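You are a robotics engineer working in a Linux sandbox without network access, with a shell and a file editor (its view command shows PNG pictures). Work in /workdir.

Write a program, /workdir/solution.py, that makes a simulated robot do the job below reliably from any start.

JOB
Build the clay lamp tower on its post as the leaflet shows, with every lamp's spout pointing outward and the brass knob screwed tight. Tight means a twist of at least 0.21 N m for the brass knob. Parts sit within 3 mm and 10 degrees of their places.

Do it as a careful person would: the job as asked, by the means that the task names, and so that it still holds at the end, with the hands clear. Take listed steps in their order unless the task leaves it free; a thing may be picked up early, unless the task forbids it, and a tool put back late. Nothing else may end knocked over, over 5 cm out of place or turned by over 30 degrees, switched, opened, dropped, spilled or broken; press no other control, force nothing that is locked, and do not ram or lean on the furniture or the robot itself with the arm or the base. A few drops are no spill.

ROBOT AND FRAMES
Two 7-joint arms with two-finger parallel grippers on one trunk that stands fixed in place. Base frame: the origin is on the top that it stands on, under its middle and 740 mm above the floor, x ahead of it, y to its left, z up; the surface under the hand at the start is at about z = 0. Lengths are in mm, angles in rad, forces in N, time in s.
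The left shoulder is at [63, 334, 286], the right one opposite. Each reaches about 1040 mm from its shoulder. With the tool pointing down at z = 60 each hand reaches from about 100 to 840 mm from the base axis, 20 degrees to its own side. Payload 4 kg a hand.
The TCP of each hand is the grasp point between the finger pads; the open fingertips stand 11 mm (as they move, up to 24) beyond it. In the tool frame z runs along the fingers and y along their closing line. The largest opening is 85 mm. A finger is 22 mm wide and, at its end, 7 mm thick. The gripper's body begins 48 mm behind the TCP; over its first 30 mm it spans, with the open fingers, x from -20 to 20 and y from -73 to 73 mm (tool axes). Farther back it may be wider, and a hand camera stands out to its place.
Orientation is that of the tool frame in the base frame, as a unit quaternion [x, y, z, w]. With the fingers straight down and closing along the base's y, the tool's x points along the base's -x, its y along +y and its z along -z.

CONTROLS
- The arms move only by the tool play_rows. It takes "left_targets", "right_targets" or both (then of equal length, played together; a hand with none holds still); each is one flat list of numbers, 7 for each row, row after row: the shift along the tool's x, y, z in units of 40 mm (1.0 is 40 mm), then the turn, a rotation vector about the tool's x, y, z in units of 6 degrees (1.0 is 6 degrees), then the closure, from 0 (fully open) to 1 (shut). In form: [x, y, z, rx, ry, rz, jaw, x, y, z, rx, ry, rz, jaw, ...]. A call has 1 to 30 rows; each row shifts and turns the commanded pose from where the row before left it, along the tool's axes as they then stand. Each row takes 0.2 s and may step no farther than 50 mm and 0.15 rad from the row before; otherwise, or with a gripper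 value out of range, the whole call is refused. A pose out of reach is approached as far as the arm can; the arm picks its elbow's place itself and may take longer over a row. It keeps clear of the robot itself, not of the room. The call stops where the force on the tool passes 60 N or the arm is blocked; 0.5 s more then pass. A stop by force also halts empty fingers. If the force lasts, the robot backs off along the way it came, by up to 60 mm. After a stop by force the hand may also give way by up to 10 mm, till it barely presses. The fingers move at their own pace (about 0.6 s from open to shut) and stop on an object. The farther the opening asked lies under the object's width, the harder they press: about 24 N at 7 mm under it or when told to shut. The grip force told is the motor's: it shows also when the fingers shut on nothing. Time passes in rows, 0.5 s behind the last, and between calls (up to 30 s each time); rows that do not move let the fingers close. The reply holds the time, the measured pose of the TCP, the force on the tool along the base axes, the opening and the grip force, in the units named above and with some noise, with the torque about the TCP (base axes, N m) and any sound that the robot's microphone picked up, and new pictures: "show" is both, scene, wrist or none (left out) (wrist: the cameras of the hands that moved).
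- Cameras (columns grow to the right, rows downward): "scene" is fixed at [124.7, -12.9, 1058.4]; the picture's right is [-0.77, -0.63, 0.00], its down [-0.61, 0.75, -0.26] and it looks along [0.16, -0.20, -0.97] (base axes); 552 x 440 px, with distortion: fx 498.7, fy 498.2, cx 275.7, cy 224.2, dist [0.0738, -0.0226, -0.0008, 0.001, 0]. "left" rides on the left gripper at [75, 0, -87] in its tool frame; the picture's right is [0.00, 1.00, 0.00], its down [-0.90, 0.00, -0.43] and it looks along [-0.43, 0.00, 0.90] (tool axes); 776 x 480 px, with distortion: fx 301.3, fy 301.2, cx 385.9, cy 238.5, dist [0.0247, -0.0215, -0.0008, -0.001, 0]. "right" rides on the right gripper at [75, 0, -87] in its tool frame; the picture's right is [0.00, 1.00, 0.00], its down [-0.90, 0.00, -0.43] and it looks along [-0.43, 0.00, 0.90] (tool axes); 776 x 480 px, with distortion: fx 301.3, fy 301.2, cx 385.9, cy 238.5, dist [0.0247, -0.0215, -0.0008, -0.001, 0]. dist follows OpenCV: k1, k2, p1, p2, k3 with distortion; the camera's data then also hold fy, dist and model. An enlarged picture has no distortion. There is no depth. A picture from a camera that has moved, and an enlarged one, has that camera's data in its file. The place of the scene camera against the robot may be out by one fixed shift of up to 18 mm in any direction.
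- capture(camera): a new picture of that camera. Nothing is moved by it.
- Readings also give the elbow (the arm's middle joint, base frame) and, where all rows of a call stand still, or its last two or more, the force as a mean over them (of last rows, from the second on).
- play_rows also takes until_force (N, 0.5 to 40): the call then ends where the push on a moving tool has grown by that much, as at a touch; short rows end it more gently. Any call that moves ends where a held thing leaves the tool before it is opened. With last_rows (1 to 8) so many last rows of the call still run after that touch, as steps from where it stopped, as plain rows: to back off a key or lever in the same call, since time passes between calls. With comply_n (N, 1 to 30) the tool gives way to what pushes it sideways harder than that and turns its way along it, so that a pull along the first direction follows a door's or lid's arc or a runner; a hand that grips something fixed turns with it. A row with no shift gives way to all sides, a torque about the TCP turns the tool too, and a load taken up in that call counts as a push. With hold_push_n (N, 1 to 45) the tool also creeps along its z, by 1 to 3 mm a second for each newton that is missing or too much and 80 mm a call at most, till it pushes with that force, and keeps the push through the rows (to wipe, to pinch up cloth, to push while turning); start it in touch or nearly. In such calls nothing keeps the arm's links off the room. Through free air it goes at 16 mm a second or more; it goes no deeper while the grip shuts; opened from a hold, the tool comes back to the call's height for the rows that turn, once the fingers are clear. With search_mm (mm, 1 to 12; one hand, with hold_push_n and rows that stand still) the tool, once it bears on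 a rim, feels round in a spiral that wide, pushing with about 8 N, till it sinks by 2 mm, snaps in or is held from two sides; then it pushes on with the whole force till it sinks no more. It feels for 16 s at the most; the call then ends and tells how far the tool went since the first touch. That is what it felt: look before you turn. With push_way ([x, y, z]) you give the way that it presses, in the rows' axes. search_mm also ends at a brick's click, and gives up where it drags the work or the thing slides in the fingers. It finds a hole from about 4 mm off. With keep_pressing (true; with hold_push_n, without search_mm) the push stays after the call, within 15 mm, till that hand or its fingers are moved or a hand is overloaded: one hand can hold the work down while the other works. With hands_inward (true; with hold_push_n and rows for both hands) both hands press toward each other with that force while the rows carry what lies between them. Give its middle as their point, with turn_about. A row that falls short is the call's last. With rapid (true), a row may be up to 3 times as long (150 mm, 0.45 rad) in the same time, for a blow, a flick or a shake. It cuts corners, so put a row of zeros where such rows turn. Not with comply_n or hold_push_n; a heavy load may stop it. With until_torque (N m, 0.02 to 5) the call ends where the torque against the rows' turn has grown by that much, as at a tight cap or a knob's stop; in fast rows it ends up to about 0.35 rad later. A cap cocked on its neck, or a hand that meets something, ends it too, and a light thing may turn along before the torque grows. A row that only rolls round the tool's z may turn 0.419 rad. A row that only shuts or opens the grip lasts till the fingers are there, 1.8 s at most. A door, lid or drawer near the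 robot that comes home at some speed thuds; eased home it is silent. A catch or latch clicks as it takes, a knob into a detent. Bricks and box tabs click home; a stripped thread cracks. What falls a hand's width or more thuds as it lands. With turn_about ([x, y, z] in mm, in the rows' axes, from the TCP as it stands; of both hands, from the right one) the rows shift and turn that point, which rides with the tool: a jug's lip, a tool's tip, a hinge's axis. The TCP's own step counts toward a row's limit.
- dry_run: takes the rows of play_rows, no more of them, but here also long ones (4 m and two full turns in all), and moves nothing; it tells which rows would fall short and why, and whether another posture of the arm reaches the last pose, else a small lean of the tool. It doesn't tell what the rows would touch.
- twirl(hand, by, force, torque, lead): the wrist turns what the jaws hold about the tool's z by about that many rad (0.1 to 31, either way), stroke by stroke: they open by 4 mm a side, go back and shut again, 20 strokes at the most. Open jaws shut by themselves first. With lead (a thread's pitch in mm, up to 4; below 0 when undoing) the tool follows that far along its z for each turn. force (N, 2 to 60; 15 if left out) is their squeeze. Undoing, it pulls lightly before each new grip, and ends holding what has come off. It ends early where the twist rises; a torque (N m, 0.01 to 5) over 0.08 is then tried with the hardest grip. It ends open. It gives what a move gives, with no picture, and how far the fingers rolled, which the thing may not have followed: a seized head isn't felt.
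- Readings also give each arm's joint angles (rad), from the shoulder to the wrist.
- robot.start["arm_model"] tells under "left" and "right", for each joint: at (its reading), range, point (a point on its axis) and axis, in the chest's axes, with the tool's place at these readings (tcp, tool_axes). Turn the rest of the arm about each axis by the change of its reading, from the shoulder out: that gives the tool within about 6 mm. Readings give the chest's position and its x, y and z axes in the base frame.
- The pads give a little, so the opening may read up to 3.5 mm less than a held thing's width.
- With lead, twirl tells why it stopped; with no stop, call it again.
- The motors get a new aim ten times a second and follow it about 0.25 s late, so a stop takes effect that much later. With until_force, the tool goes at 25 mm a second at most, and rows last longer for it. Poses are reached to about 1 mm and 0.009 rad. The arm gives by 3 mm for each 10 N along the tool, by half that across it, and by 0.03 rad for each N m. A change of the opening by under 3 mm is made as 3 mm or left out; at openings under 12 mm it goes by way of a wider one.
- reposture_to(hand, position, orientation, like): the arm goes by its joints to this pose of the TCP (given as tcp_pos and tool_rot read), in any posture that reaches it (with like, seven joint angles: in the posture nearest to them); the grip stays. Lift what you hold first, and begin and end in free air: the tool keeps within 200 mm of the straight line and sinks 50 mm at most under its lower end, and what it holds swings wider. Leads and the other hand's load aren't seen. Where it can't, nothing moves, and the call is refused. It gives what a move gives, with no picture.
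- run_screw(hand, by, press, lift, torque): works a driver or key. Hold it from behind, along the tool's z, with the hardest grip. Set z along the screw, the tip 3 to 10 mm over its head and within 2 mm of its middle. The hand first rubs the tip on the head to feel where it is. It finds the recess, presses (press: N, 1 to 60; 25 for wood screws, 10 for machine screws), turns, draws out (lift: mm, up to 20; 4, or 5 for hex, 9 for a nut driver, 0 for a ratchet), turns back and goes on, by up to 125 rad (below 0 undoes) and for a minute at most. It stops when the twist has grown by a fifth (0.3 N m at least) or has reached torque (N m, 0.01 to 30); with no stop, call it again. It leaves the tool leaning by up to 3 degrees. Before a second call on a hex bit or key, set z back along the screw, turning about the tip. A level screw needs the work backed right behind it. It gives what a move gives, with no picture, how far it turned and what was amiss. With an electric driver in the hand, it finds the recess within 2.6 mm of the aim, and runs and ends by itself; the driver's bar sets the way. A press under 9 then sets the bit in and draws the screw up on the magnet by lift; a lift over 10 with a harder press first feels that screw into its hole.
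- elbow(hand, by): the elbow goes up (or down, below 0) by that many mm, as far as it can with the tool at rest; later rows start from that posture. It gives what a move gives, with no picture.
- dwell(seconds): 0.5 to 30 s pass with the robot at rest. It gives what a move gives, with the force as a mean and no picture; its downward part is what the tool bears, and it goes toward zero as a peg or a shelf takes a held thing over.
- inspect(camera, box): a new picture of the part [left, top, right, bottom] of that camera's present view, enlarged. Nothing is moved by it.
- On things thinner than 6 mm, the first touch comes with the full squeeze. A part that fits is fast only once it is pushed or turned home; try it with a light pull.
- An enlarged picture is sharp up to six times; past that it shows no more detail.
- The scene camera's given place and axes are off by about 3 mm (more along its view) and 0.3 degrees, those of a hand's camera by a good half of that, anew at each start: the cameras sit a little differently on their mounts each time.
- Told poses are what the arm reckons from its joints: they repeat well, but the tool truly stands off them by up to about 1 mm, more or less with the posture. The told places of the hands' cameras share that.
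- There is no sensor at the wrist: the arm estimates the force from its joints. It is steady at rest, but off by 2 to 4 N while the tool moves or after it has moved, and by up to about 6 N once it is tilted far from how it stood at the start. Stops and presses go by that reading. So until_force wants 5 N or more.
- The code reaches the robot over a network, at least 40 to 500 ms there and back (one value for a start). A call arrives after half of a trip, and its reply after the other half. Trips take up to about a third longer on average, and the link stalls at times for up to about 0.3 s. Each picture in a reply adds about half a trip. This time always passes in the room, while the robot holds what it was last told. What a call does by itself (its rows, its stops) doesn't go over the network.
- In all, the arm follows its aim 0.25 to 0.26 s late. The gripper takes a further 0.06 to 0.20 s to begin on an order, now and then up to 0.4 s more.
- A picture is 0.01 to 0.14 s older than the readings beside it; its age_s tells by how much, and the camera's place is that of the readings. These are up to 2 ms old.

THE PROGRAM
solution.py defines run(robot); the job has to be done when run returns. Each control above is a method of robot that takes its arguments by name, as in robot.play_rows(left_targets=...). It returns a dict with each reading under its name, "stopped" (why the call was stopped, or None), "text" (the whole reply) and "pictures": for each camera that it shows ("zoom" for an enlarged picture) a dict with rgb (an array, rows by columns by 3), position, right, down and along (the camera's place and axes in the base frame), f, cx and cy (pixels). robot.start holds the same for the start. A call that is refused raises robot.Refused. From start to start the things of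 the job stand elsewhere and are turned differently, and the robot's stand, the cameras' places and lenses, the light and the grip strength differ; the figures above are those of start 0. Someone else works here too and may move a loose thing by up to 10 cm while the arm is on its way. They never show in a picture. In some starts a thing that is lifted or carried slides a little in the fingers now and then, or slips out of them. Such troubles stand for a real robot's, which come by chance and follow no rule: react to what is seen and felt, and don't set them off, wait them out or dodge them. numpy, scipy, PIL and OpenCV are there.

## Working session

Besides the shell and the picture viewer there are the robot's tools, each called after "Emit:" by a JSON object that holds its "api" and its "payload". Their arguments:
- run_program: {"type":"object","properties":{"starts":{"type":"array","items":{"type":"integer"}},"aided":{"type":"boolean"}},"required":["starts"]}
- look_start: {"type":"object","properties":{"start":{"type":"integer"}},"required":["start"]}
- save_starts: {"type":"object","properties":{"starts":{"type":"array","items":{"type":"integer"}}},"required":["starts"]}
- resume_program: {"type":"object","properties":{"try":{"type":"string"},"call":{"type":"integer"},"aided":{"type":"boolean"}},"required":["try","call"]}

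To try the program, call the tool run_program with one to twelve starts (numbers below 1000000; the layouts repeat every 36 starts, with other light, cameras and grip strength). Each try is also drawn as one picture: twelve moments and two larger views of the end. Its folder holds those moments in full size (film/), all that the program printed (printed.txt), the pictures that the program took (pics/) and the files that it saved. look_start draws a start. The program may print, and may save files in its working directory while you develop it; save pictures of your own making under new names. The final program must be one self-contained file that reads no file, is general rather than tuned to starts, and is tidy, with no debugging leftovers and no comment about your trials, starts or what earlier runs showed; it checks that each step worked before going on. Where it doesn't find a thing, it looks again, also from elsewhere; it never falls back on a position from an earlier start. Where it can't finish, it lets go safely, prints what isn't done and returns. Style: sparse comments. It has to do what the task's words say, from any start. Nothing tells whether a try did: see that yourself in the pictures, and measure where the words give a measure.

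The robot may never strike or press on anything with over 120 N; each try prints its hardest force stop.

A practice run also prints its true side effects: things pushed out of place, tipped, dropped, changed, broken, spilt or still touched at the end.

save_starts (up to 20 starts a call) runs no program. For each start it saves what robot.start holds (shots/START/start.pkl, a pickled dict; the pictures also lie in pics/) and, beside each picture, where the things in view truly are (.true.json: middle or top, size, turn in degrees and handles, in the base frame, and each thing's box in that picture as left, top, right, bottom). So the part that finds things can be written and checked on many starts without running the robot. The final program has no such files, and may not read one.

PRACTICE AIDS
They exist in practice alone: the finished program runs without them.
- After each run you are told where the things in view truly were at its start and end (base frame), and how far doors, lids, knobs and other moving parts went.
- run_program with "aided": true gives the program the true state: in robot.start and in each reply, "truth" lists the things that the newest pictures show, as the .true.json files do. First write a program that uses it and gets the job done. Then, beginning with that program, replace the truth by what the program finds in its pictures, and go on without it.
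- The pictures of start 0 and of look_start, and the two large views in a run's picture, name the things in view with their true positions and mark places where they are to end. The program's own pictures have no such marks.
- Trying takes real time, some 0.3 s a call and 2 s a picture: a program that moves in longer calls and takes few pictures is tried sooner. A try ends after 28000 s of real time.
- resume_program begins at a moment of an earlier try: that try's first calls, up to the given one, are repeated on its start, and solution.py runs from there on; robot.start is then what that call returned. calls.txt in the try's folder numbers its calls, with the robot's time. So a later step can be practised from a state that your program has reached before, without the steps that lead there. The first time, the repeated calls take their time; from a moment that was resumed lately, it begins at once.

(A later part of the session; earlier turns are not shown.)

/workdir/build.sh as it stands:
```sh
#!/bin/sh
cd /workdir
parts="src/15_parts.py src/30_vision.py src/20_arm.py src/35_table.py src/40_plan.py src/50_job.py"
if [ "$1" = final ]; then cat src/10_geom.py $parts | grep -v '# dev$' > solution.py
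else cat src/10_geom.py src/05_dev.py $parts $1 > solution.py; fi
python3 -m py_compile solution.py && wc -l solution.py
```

```bash
cd /workdir && ./build.sh final && sed -n 1,520p solution.py
```

```text
1649 solution.py
"""Builds the clay lamp tower: beads, tiers and lamps in the leaflet's order, then the brass knob."""
from collections import namedtuple
from contextlib import suppress

import cv2
import numpy as np
from scipy import ndimage
from scipy.spatial import ConvexHull
from scipy.spatial.transform import Rotation

rad = np.radians
UP = np.array([0.0, 0.0, 1.0])


class Trouble(Exception):
    """A step did not work."""


# ---------------------------------------------------------------- poses

def unit(v):
    return v / np.maximum(np.linalg.norm(v, axis=-1, keepdims=True), 1e-9)


def turn(vector):
    vector = np.asarray(vector, float)
    return Rotation.from_rotvec(vector.reshape(-1, 3)).as_matrix().reshape(vector.shape + (3,))


def turn_of(matrix):
    return Rotation.from_matrix(matrix.reshape(-1, 3, 3)).as_rotvec().reshape(matrix.shape[:-1])


def spin(angle):
    return turn(np.multiply.outer(angle, UP))


def pose(position=(0, 0, 0), axes=np.eye(3)):
    position = np.asarray(position, float)
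    out = np.zeros(np.broadcast_shapes(position.shape[:-1], axes.shape[:-2]) + (4, 4))
    out[..., :3, :3], out[..., :3, 3], out[..., 3, 3] = axes, position, 1
    return out


def apply(frame, points):
    return points @ np.swapaxes(frame[..., :3, :3], -1, -2) + frame[..., None, :3, 3]


def shifted(frame, by):
    out = np.array(frame)
    out[..., :3, 3] += by
    return out


def heading(frame):
    return np.arctan2(frame[..., 1, 0] - frame[..., 0, 1], frame[..., 0, 0] + frame[..., 1, 1])


def tilt(frame):
    return np.arccos(np.clip(frame[..., 2, 2], -1, 1))


def wrap(angle, period=2 * np.pi):
    return (angle + period / 2) % period - period / 2


def apart(a, b):
    return np.linalg.norm(a[..., :3, 3] - b[..., :3, 3], axis=-1)


def turned(a, b):
    return np.linalg.norm(turn_of(np.swapaxes(a[..., :3, :3], -1, -2) @ b[..., :3, :3]), axis=-1)


def tool_axes(toward, lean=0.0):
    """Fingers down with the camera on the side `toward`; a positive lean points them that way."""
    return spin(toward) @ turn(np.multiply.outer(lean, [0, -1, 0])) @ np.diag([1.0, -1.0, -1.0])


def between(a, b, count):
    """`count` poses on the straight way from a (left out) to b."""
    share = np.linspace(0, 1, count + 1)[1:, None]
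    a, b = a[..., None, :, :], b[..., None, :, :]
    vector = turn_of(np.swapaxes(a[..., :3, :3], -1, -2) @ b[..., :3, :3])
    return pose(a[..., :3, 3] + share * (b[..., :3, 3] - a[..., :3, 3]), a[..., :3, :3] @ turn(share * vector))


def spaced(path, lengths):
    """The path cut anew into even steps, each at most 1 long by the given lengths of its own steps."""
    length = np.r_[0, np.cumsum(lengths + 1e-6)]
    marks = np.interp(np.linspace(0, length[-1], int(length[-1]) + 2), length, np.arange(len(path)))
    index = np.minimum(marks.astype(int), len(path) - 2)
    a, b, share = path[index], path[index + 1], (marks - index)[:, None]
    vector = turn_of(np.swapaxes(a[:, :3, :3], 1, 2) @ b[:, :3, :3])
    return pose(a[:, :3, 3] + share * (b[:, :3, 3] - a[:, :3, 3]), a[:, :3, :3] @ turn(share * vector))


# ---------------------------------------------------------------- parts

def ring_of(count):
    angle = np.arange(count) * 2 * np.pi / count
    return np.column_stack([np.cos(angle), np.sin(angle)])


def solid(*circles):
    """A convex piece: the hull of up to four level circles (z, radius[, x, y])."""
    circles = [(tuple(circle) + (0, 0))[:4] for circle in (circles * 4)[:4]]
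    return np.concatenate([np.column_stack([np.reshape(r, (-1, 1)) * ring_of(36) + [x, y], np.full(36, z)]) for z, r, x, y in circles])


class Kind:
    """A kind of part. Its frame stands under its middle; a lamp's spout points along x."""

    def __init__(self, name, colour, pieces, width=0.0, band=(0, 0), period=0.0, rests=(0,)):
        self.name, self.colours, self.pieces = name, set(colour.split()), np.array(pieces)
        self.width, self.band, self.period, self.rests = width, band, period, rad(rests)
        self.points, self.height = self.pieces[:, ::2].reshape(-1, 3), self.pieces[..., 2].max()
        self.middle = np.array([[0, 0, self.height / 2]])
        self.flip = pose([0, 0, self.height], turn([np.pi, 0, 0])) if "bead" in name else None
        self.gloss = 0.6 * ("brass" in name)
        self.turns = pose(axes=spin(np.arange(18 if "lamp" in name else 1) * np.pi / 9))

    def plain(self, frame):
        """Of the poses that look alike, the one with the top up and, for a round part, y level."""
        if self.flip is not None and frame[2, 2] < 0:
            frame = frame @ self.flip
        if not self.period and tilt(frame) > 0.02:
            frame = frame @ pose(axes=spin(np.arctan2(-frame[2, 1], -frame[2, 0])))
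        return frame


class Thing:
    """A part on the table, in a hand or on the tower."""

    def __init__(self, kind, frame, parts=()):
        self.kind, self.pose, self.parts = kind, frame, [self, *parts]
        self.placed = False

    @property
    def pieces(self):
        return apply(self.pose, self.kind.pieces)

    @property
    def middle(self):
        return apply(self.pose, self.kind.middle)[0]


def joined(parts):
    """Parts that move together, as one thing in the frame of the first."""
    first, colours = parts[0], " ".join(colour for part in parts for colour in part.kind.colours)
    pieces = apply(np.linalg.inv(first.pose), np.concatenate([part.pieces for part in parts]))
    return Thing(Kind(first.kind.name, colours, pieces, period=first.kind.period), first.pose, parts)


def bead(name, height):
    piece = solid((0, 13.7), (8, 20), (height - 8, 20), (height, 13.7))
    return Kind(name, "clay", [piece], 40, (8, height - 8), rests=(0, 45, 90))


def tier(name, seats):
    hub = solid((0, 18), (29, 18), (32, 15))
    rings = [solid((0, 20, *seat), (RING_TOP, 20, *seat)) for seat in seats]
    arms = [solid(*[(z, 8, *end) for z in (0, RING_TOP) for end in (seat, -seat)]) for seat in seats[:2]]
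    kind = Kind(name, "clay", [hub] + rings + arms, 36, (11, 29), np.pi / 2)
    kind.seats = seats
    return kind


def lamp(name, colour):
    rim = np.interp(np.abs(wrap(np.arange(36), 36)), range(7), [31.8, 29.5, 26.5, 25.3, 24.6, 24.2, 24])
    pieces = [solid((7, 17), (14, 23), (25, rim)), solid((0, 9), (2.5, 11), (7, 11))]
    return Kind(name, colour, pieces, 48, (14, 25), 2 * np.pi, rests=(0, 50, 180))


RING_TOP, PEG, STUD_TIP, POST_TOP, BOARD, BORE = 9.0, 7.0, 193.0, 170.0, 12.0, 7.0
POST = Kind("post", "clay", [solid((40, 6.4), (POST_TOP, 6.4), (STUD_TIP, 3))])
FOOT = Kind("foot", "clay", [solid((0, 72), (3, 75), (14, 75), (24, 57)), solid((24, 57), (40, 20))])
SHORT_BEAD, TALL_BEAD = bead("short bead", 28), bead("tall bead", 46)
WIDE_TIER, NARROW_TIER = tier("wide tier", 76 * ring_of(4)), tier("narrow tier", 57 * ring_of(8)[1::2])
RED_LAMP, YELLOW_LAMP = lamp("red lamp", "red"), lamp("yellow lamp", "gold")
KNOB = Kind("brass knob", "gold", [solid((0, 13), (2, 15), (15, 15), (21, 8)), solid((21, 8), (28, 9), (42, 0.8))],
            30, (2, 15), rests=(0, 90, 115))
TIERS, LAMPS = (WIDE_TIER, NARROW_TIER), (RED_LAMP, YELLOW_LAMP)
STEPS = [SHORT_BEAD, WIDE_TIER] + [RED_LAMP] * 4 + [TALL_BEAD, NARROW_TIER] + [YELLOW_LAMP] * 4 + [KNOB]


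# ---------------------------------------------------------------- pictures

FULL_OPENING = 85.0
WAYS = ring_of(32).astype(np.float32)
FREE = np.array([0.01, 0.01, 0.01, 2, 2, 2])
ROUGH = np.array([1, 1, 1, 200, 200, 200])
UPRIGHT = np.array([0.01, 0.01, 0.01, 1e9, 1e9, 2])
NEARLY_LEVEL = np.array([0.05, 0.05, 3, 3e3, 3e3, 2])
NEARLY_STILL = np.array([3, 3, 100, 1e9, 1e9, 5e3])
ON_LEVEL = np.array([0.01, 0.01, 30, 1e9, 1e9, 2])


def ramp(value, low, high):
    return np.clip((value - low) / (high - low), 0, 1)


def sample(image, pixels):
    flat = pixels.reshape(-1, pixels.shape[-2], 2).astype(np.float32)
    parts = [cv2.remap(image, flat[i:i + 30000], None, cv2.INTER_LINEAR, borderValue=(np.nan,) * 4)
             for i in range(0, len(flat), 30000)]
    return np.concatenate(parts).reshape(pixels.shape[:-1] + image.shape[2:])


def lens_of(picture):
    return np.array([picture["f"], picture.get("fy", picture["f"])]), np.array([picture["cx"], picture["cy"]])


def frame_of(picture):
    axes = np.column_stack([picture[name] for name in ("right", "down", "along")])
    return pose(picture["position"], Rotation.from_matrix(axes).as_matrix())


def fingertip(opening):
    """How far the fingertips stand beyond the TCP."""
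    return np.sqrt(57.15 ** 2 - (opening / 2 - 5) ** 2) - 32.9


def hand_hulls(opening):
    """Roomy convex pieces round the fingers and the palm, in the tool frame."""
    half, tip = opening / 2, fingertip(opening)
    finger = [(15, half - 3, tip + 3), (15, half + 15, tip + 3), (15, half - 3, -40), (15, half + 45, tip - 45), (15, 85, -50)]
    palm = [(22, 0, -44), (22, 45, -44), (42, 0, -62), (42, 20, -62), (22, 45, -70)]
    return np.array([[(x * back, y * side, z) for x, y, z in piece for back in (-1, 1)] for piece in (finger, palm) for side in (-1, 1)])


def straightened(picture):
    (fx, fy), (cx, cy) = lens_of(picture)
    lens = np.array([[fx, 0, cx], [0, fy, cy], [0, 0, 1]])
    return cv2.undistort(picture["rgb"].astype(np.float32), lens, np.array(picture.get("dist", np.zeros(5)), float))


class Camera:
    """A hand camera. Its white comes from the table, its true place on the mount from the open fingertips."""

    def __init__(self, pictures, mount):
        self.mount, (self.focal, self.centre) = mount, lens_of(pictures[0])
        images = np.array([straightened(picture) for picture in pictures])
        self.size = np.array(images.shape[2:0:-1])
        logs = np.log(images[:, :int(self.centre[1]):4, ::4].reshape(-1, 3) + 6)
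        self.white = np.median(logs[(np.ptp(logs, axis=1) < 0.33) & (logs[:, 1] > np.median(logs[:, 1]) - 0.3)], axis=0)
        (left, row_a), (right, row_b) = (self.fingertip(images.max(0).mean(2), side) for side in (-1, 1))
        ahead = 123.7 * (1 - 0.6825 / (right - left))
        self.offset = np.array([(left + right) / 2 * (ahead - 123.7), 17.3 - (row_a + row_b) / 2 * (116.8 - ahead), ahead])

    def fingertip(self, grey, side):
        def edge(profile):
            drop = np.maximum(-np.diff(profile), 0)
            peak = np.argmax(drop[3:-6] > 0.45 * drop.max()) + 3
            near = peak + drop[peak:peak + 3].argmax() + np.arange(-3, 4)
            return np.average(near + 0.5, weights=drop[near] ** 2 + 1e-6)

        column, row = (self.centre + self.focal * [side * 0.395, 0.15]).round().astype(int)
        top = row - 16 + edge(grey[row - 16:row + 20, column - 2:column + 3].mean(1))
        column, row = ([self.centre[0], top] + self.focal * [side * 0.345, 0.11]).round().astype(int)
        columns = column + side * np.arange(-16, 20)
        inner = columns[0] + side * edge(grey[row - 3:row + 4, columns].mean(0))
        return ([inner, top] - self.centre) / self.focal


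class View:
    """A picture sorted by colour, with its camera's pose."""

    def __init__(self, camera, picture, opening=FULL_OPENING):
        self.rgb, self.frame = straightened(picture), frame_of(picture) @ pose(camera.offset)
        self.focal, self.centre = lens_of(picture)
        red, green, blue = np.moveaxis(np.log(cv2.GaussianBlur(self.rgb, (0, 0), 0.8) + 6) - camera.white, 2, 0)
        hue, depth = np.degrees(np.arctan2(green - blue, red - green)), np.hypot(red - green, green - blue)
        hand = self.cover(apply(self.frame @ np.linalg.inv(camera.mount), hand_hulls(opening)))
        black = ((depth < 0.3) & (red < np.where(hand, -0.4, -1.2))) | (red < -2.1)
        black[:max(0, int(self.centre[1] + 0.045 * self.focal[1]))] = False
        black = cv2.morphologyEx(black.astype(np.uint8), cv2.MORPH_OPEN, np.ones((5, 5)))
        self.hidden = cv2.dilate(black | (self.rgb.max(2) == 0), np.ones((3, 3))) > 0
        colours = {"red": ramp(depth, 0.35, 0.55) * ramp(hue, 18, 10) * (hue > -50),
                   "clay": ramp(depth, 0.33, 0.53) * ramp(hue, 10, 18) * ramp(hue, 48, 40),
                   "gold": ramp(depth, 0.42, 0.62) * ramp(hue, 52, 62) * (hue < 110),
                   "wood": (depth > 0.15) & (depth < 0.5) & (hue > 35) & (hue < 80),
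                   "table": (depth < 0.2) & (red > -0.9)}
        gleams = (red > 0) & (depth > 0.2) & (hue > 65) & (hue < 110)
        filled = cv2.morphologyEx(colours["gold"], cv2.MORPH_CLOSE, np.ones((2 * round(self.focal[0] / 75) + 1,) * 2))
        colours["gold"] = np.where(gleams, filled, colours["gold"])
        self.tint = np.where((depth < 0.17) & (red > -0.6) & ~self.hidden, green - blue, np.float32(np.nan))
        self.colours = {name: cv2.morphologyEx(share.astype(np.float32), cv2.MORPH_CLOSE, np.ones((3, 3)))
                        for name, share in colours.items()}

    def project(self, points):
        local = ((points - self.frame[:3, 3]) @ self.frame[:3, :3]).astype(np.float32)
        depth = np.maximum(local[..., 2], 1)
        return (local[..., :2] / depth[..., None] * self.focal + self.centre).astype(np.float32), depth

    def cover(self, pieces):
        mask = np.zeros(self.rgb.shape[:2], np.uint8)
        for piece in pieces:
            pixels, depth = self.project(piece)
            if depth.min() > 20:
                cv2.fillConvexPoly(mask, cv2.convexHull(pixels.round().astype(np.int32)), 1)
        margin = 2 * int(1 + self.focal[0] / 250) + 1
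        return cv2.dilate(mask, np.ones((margin, margin))) > 0

    def showing(self, colours, covered=()):
        """The share of those colours in each pixel; unknown behind the hand and the given pieces."""
        share = np.minimum(sum(self.colours[colour] for colour in colours), 1)
        return np.where(self.hidden | self.cover(covered), np.float32(np.nan), share)

    def edge_field(self):
        """For each pixel a vector that tells how clear an edge runs there, and which way."""
        down, right = np.gradient(cv2.GaussianBlur(np.sqrt(self.rgb + 25), (0, 0), 2), axis=(0, 1))
        energy = (right ** 2 + down ** 2).sum(2, keepdims=True)
        field = np.dstack([(right ** 2 - down ** 2).sum(2), (2 * right * down).sum(2)])
        return (field / (energy + 12 * np.median(energy) + 0.004)).astype(np.float32)

    def square_near(self, point, side, cell=0.15):
        """The level square whose sides show the sharpest edges: its pose, and how far it stands out from other headings."""
        grid = np.stack(np.meshgrid(*[np.arange(-70, 71) * cell] * 2, [0], indexing="ij"), -1)[:, :, 0]
        half, found = round(side / 2 / cell), []
        for frame in pose(point, spin(rad(np.arange(90)))):
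            image = np.log(np.nan_to_num(sample(self.rgb, self.project(apply(frame, grid))[0])) + 20)
            image, score = cv2.GaussianBlur(image, (0, 0), 1), 0
            for axis, size in enumerate([(2 * half, 1), (1, 2 * half)]):
                edge = np.sqrt(np.linalg.norm(cv2.blur(np.gradient(image, axis=axis), size), axis=-1))
                score = score + np.roll(edge, half, axis) + np.roll(edge, -half, axis)
            score = score[half:-half, half:-half]
            found.append((score.max(), frame @ pose(grid[half:-half, half:-half].reshape(-1, 3)[score.argmax()])))
        scores = np.array([score for score, _ in found])
        return found[scores.argmax()][1], scores.max() / np.median(scores)

    def outline(self, kind, poses):
        """For each pose, piece and way in the picture: the outermost point, and whether no other piece covers it."""
        points = apply(poses[:, None], kind.pieces)
        extent = self.project(points)[0] @ WAYS.T
        rim = np.take_along_axis(points, extent.argmax(2)[..., None], 2)
        beyond = (self.project(rim)[0] + 2.5 * WAYS) @ WAYS.T
        return rim, ~(beyond[:, :, :, None] <= extent.max(2)[:, None, None]).all(-1).any(-1)

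    def gaps(self, kind, poses, shown, reach):
        """How far (mm) the colour's edge lies outside the outline, with the points and their outward ways."""
        rim, bare = self.outline(kind, poses)
        pixels, depth = self.project(rim)
        scale = depth / self.focal[0]
        steps = np.maximum(reach / scale, 2.5)[..., None] * np.linspace(-1, 1, 16, dtype=np.float32)
        share = sample(shown, pixels[..., None, :] + steps[..., None] * WAYS[:, None])
        index = np.cumsum(np.nan_to_num(share - 0.5) - 1e-4, -1).argmax(-1)[..., None]
        inner, outer = (np.take_along_axis(share, np.minimum(index + i, 15), -1)[..., 0] for i in (0, 1))
        found = np.take_along_axis(steps, index, -1)[..., 0]
        found += (steps[..., 1] - steps[..., 0]) * np.clip((inner - 0.5) / np.maximum(inner - outer, 0.01), 0, 1)
        valid = bare & np.isfinite(found + share[..., 7] + share[..., 8])
        if reach <= 4:
            across = np.nan_to_num(found)[..., None] + np.linspace(-2.5, 2.5, 9, dtype=np.float32)
            rgb = sample(self.rgb, pixels[..., None, :] + across[..., None] * WAYS[:, None])
            inner, outer = rgb[..., :1, :], rgb[..., -1:, :]
            way = inner - outer
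            way -= 0.7 * unit(outer) * (way * unit(outer)).sum(-1, keepdims=True)
            blend = np.clip(((rgb - outer) * way).sum(-1) / (((inner - outer) * way).sum(-1) + 1), 0, 1)
            found = found + np.nan_to_num(blend.sum(-1) - 4.5) * 0.625
        normal = WAYS @ self.frame[:3, :2].T - (((pixels - self.centre) / self.focal) * WAYS).sum(-1)[..., None] * self.frame[:3, 2]
        stretch = np.linalg.norm(normal, axis=-1)
        flat = lambda a: a.reshape((len(poses), -1) + a.shape[3:])
        return [flat(a) for a in (np.where(valid, found * scale / stretch, 0), valid, rim, normal / stretch[..., None], scale)]


def fit(kind, poses, sights, stiffness=FREE, reaches=(12, 10, 8, 6, 4, 3), axes=np.eye(3)):
    """Moves a batch of poses until their outlines lie on the edges seen; `stiffness` holds them along `axes`.

    Gives the poses, their mean misfit in mm and how many outline points were seen."""
    poses, moved = np.array(poses).reshape(-1, 4, 4), 0
    basis = np.kron(np.eye(2), axes)
    hold = basis @ np.diag(stiffness) @ basis.T
    for reach in reaches:
        gap, valid, rim, normal, scale = (np.concatenate(a, 1) for a in zip(*[view.gaps(kind, poses, shown, reach) for view, shown in sights]))
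        middle = apply(poses, kind.middle)
        slope = np.concatenate([normal, np.cross(rim - middle, normal)], -1)
        weight = valid / (1 + (3 * gap / reach) ** 2) / (0.3 + scale ** 2)
        weighted = np.swapaxes(slope * weight[..., None], 1, 2)
        step = np.linalg.solve(weighted @ slope + hold, weighted @ gap[..., None] - hold @ (moved + np.zeros((len(poses), 6, 1))))
        moved, step = moved + step, step[..., 0]
        poses[:, :3, :3] = turn(step[:, 3:]) @ poses[:, :3, :3]
        poses[:, :3, 3] = middle[:, 0] + step[:, :3] - poses[:, :3, :3] @ kind.middle[0]
    left = np.minimum(np.abs(gap - (slope @ step[..., None])[..., 0]) + 3 * (np.abs(gap) > 0.9 * np.maximum(reach, 2.5 * scale)), 3)
    weight = valid / (0.3 + scale ** 2)
    return poses, ((left * weight).sum(1) + 3) / (weight.sum(1) + 1), valid.sum(1)


def best_of(poses, misfit, seen):
    best = misfit.argmin()
    return poses[best], misfit[best], seen[best]


def refit(thing, sights, stiffness, **options):
    """The fit near the pose that a part is thought to have. A spout that is not there is looked for all round."""
    poses, misfit, seen = fit(thing.kind, thing.pose @ thing.kind.turns, sights, stiffness, **options)
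    best = np.argmin(misfit + 0.3 * (np.arange(len(poses)) > 0))
    return poses[best], misfit[best], seen[best]


def bore_axes(kind, middle, views):
    """A bead's outline hardly shows how it leans, but the dark mouth of its bore does: its axes, and how clear that is."""
    lean, bearing = (grid.ravel() for grid in np.meshgrid(rad(np.arange(0, 91, 2)), rad(np.arange(0, 360, 3))))
    axes, score = spin(bearing) @ turn(np.outer(lean, [0, 1, 0])), 0
    for view in views:
        facing = axes[:, :, 2] @ unit(view.frame[:3, 3] - middle)
        mouths = pose(middle + np.sign(facing)[:, None] * axes[:, :, 2] * kind.height / 2, axes)
        image = np.where(view.hidden, np.float32(np.nan), np.log(view.rgb[..., 0] + 20))
        ring = lambda radius: sample(image, view.project(apply(mouths, np.column_stack([radius * ring_of(24), np.zeros(24)])))[0])
        for width in (0.7, 1.8):
            step = np.nan_to_num(np.clip(ring(BORE + width) - ring(BORE - width), -0.3, 0.3))
            score = score + step.mean(1) * (np.abs(facing) > 0.3) / 0.6
    return axes[score.argmax()], score.max()


def locate(kind, middle, guess, sights, support=lambda frame: (0, True)):
    """The way in which the part most likely rests with its middle near a point: pose, misfit, points seen.

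    `guess` holds the axes that it is thought to have. `support` tells how far a pose is above
    what it would rest on, and whether anything props it."""
    def leans(frame):
        return tilt(frame) > rad(8 if support(frame)[1] else 28)

    def settled(poses, stiffness):
        frame, misfit, seen = best_of(*fit(kind, poses, sights, stiffness, (8, 6, 4, 4, 3, 3)))
        for _ in range(2):
            if abs(support(frame)[0]) > 0.05:
                frame = shifted(frame, -UP * support(frame)[0])
                frame, misfit, seen = best_of(*fit(kind, frame, sights, stiffness + 1e9 * np.eye(6)[2], (10, 6, 4, 3)))
        return kind.plain(frame), misfit, seen

    found = []
    for lean in (None, *kind.rests):
        stiffness = UPRIGHT if lean is None else FREE
        axes = spin(np.arange(12) * np.pi / 6 if lean else heading(guess)[None]) @ turn([0, lean or 0, 0])
        axes = np.concatenate([axes, [guess]]) if lean == 0 else axes
        poses, misfit, _ = fit(kind, pose(middle - axes @ kind.middle[0], axes), sights, np.maximum(stiffness, FREE * ROUGH), (14, 12, 8, 6))
        frame, misfit, seen = settled(poses[misfit.argsort()[:2], None] @ kind.turns, stiffness)
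        if lean is None or leans(frame) and tilt(frame) < max(kind.rests[-1], tilt(guess)) + rad(25):
            found.append((misfit if lean is None else 1.2 * misfit + 0.05, (frame, misfit, seen)))
    best = min(found, key=lambda entry: entry[0])[1]
    for _ in range(3 * (kind.flip is not None)):
        middle = apply(best[0], kind.middle)[0]
        axes, clearness = bore_axes(kind, middle, [view for view, _ in sights])
        axes = axes if leans(pose(middle - axes @ kind.middle[0], axes)) else np.eye(3)
        if clearness > 0.9:
            best = settled(pose(middle - axes @ kind.middle[0], axes), np.maximum(UPRIGHT, 1e9 * np.eye(6)[5]))
    return best


class Imprint:
    """The edges that a picture shows on a part, pinned to its surface, by which it is followed in the fingers."""

    SPREAD = np.array([2.0, 0.5, 2.0, 0.015, 0.12, 0.04])

    def __init__(self, view, thing, frame):
        field, self.random = view.edge_field(), np.random.default_rng(0)
        rows, columns = np.nonzero(view.cover(thing.pieces) & ~view.hidden & (np.linalg.norm(field, axis=2) > 0.35))
        pixels = self.random.permutation(np.column_stack([columns, rows]))[:900]
        camera = np.linalg.inv(thing.pose) @ view.frame
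        rays = np.column_stack([(pixels - view.centre) / view.focal, np.ones(len(pixels))]) @ camera[:3, :3].T
        depth = np.min([self.depths(piece, camera[:3, 3], rays) for piece in thing.kind.pieces], axis=0)
        hit = np.isfinite(depth)
        self.points, self.edges = camera[:3, 3] + rays[hit] * depth[hit, None], field[pixels[hit, 1], pixels[hit, 0]]
        closing = frame[:3, 1] @ thing.pose[:3, :3]
        self.pivot = pose(np.mean(thing.kind.band) * UP, spin(np.arctan2(-closing[0], closing[1])))

    @staticmethod
    def depths(piece, origin, rays):
        """How far along each ray it meets or grazes the piece."""
        faces = ConvexHull(piece).equations
        slope, height = rays @ faces[:, :3].T + 1e-9, faces[:, :3] @ origin + faces[:, 3]
        (near, far), (nearer, farther) = ((np.where(slope < 0, (margin - height) / slope, 0).max(1),
                                           np.where(slope > 0, (margin - height) / slope, 1e4).min(1)) for margin in (0, 1))
        return np.where(near < far, near, np.where(nearer < farther, (nearer + farther) / 2, np.inf))

    def follow(self, view, frame):
        """The pose near `frame` at which the edges match best, and how well they do (0 to 1)."""
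        def poses(moves):
            return frame @ self.pivot @ pose(moves[:, :3], turn(moves[:, 3:])) @ np.linalg.inv(self.pivot)

        field, found = view.edge_field(), []
        for share, blurs in ((0.15, (1.5, 1, 1, 0.5, 0.5, 0.5)), (1, (6, 5, 4, 3, 3, 2, 2, 1, 1, 0.5, 0.5, 0.5))):
            best, spread = np.zeros(6), np.diag((share * self.SPREAD) ** 2)
            for blur in blurs:
                moves = np.vstack([best, self.random.multivariate_normal(best, spread, 500)])
                seen = sample(cv2.GaussianBlur(field, (0, 0), blur * view.focal[0] / 600), view.project(apply(poses(moves), self.points))[0])
                score = np.nansum(seen * self.edges, (1, 2)) / ((self.edges ** 2).sum() + 1) - 0.004 * ((moves / self.SPREAD) ** 2).sum(1)
                elite = moves[np.argsort(-score)[:40]]
                best, spread = elite[0], 1.5 * np.cov(elite.T)
            found.append((score.max(), best))
        score, best = max(found, key=lambda entry: entry[0])
        return poses(best[None])[0], score

# ---------------------------------------------------------------- arms

WRIST, ELBOW, HOVER = 310.0, 65.0, 262.0


def hovering(tools):
    return shifted(tools, np.maximum(HOVER - tools[..., 2, 3], 0)[..., None] * UP)


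class Arm:
    """One arm: its kinematics, its commanded pose and its latest readings."""

    def __init__(self, robot, hand):
        self.robot, self.hand, self.side = robot, hand, 1 if hand == "left" else -1
        model, chest = robot.start["arm_model"][hand], np.array(robot.start["chest position"])
        self.rest, self.limits = np.array(model["at"]), np.array(model["range"])
        self.points, self.axes = np.array(model["point"]) + chest, unit(np.array(model["axis"]))
        self.tool = pose(model["tcp"] + chest, Rotation.from_matrix(np.array(model["tool_axes"]).T).as_matrix())
        self.skew = np.cross(self.axes[:, None, :], -np.eye(3))
        self.base = self.points[0, :2]
        self.read(robot.start)
        self.aim, self.jaw, self.wall, self.trail = self.at, FULL_OPENING, -np.inf, [self.at]
        self.mount = np.linalg.inv(self.at) @ frame_of(robot.start["pictures"][hand])
        self.camera = self.held = self.grip = self.imprint = self.origin = None

    def read(self, reply):
        value = lambda name: np.array(reply[f"{self.hand}_{name}"], float)
```

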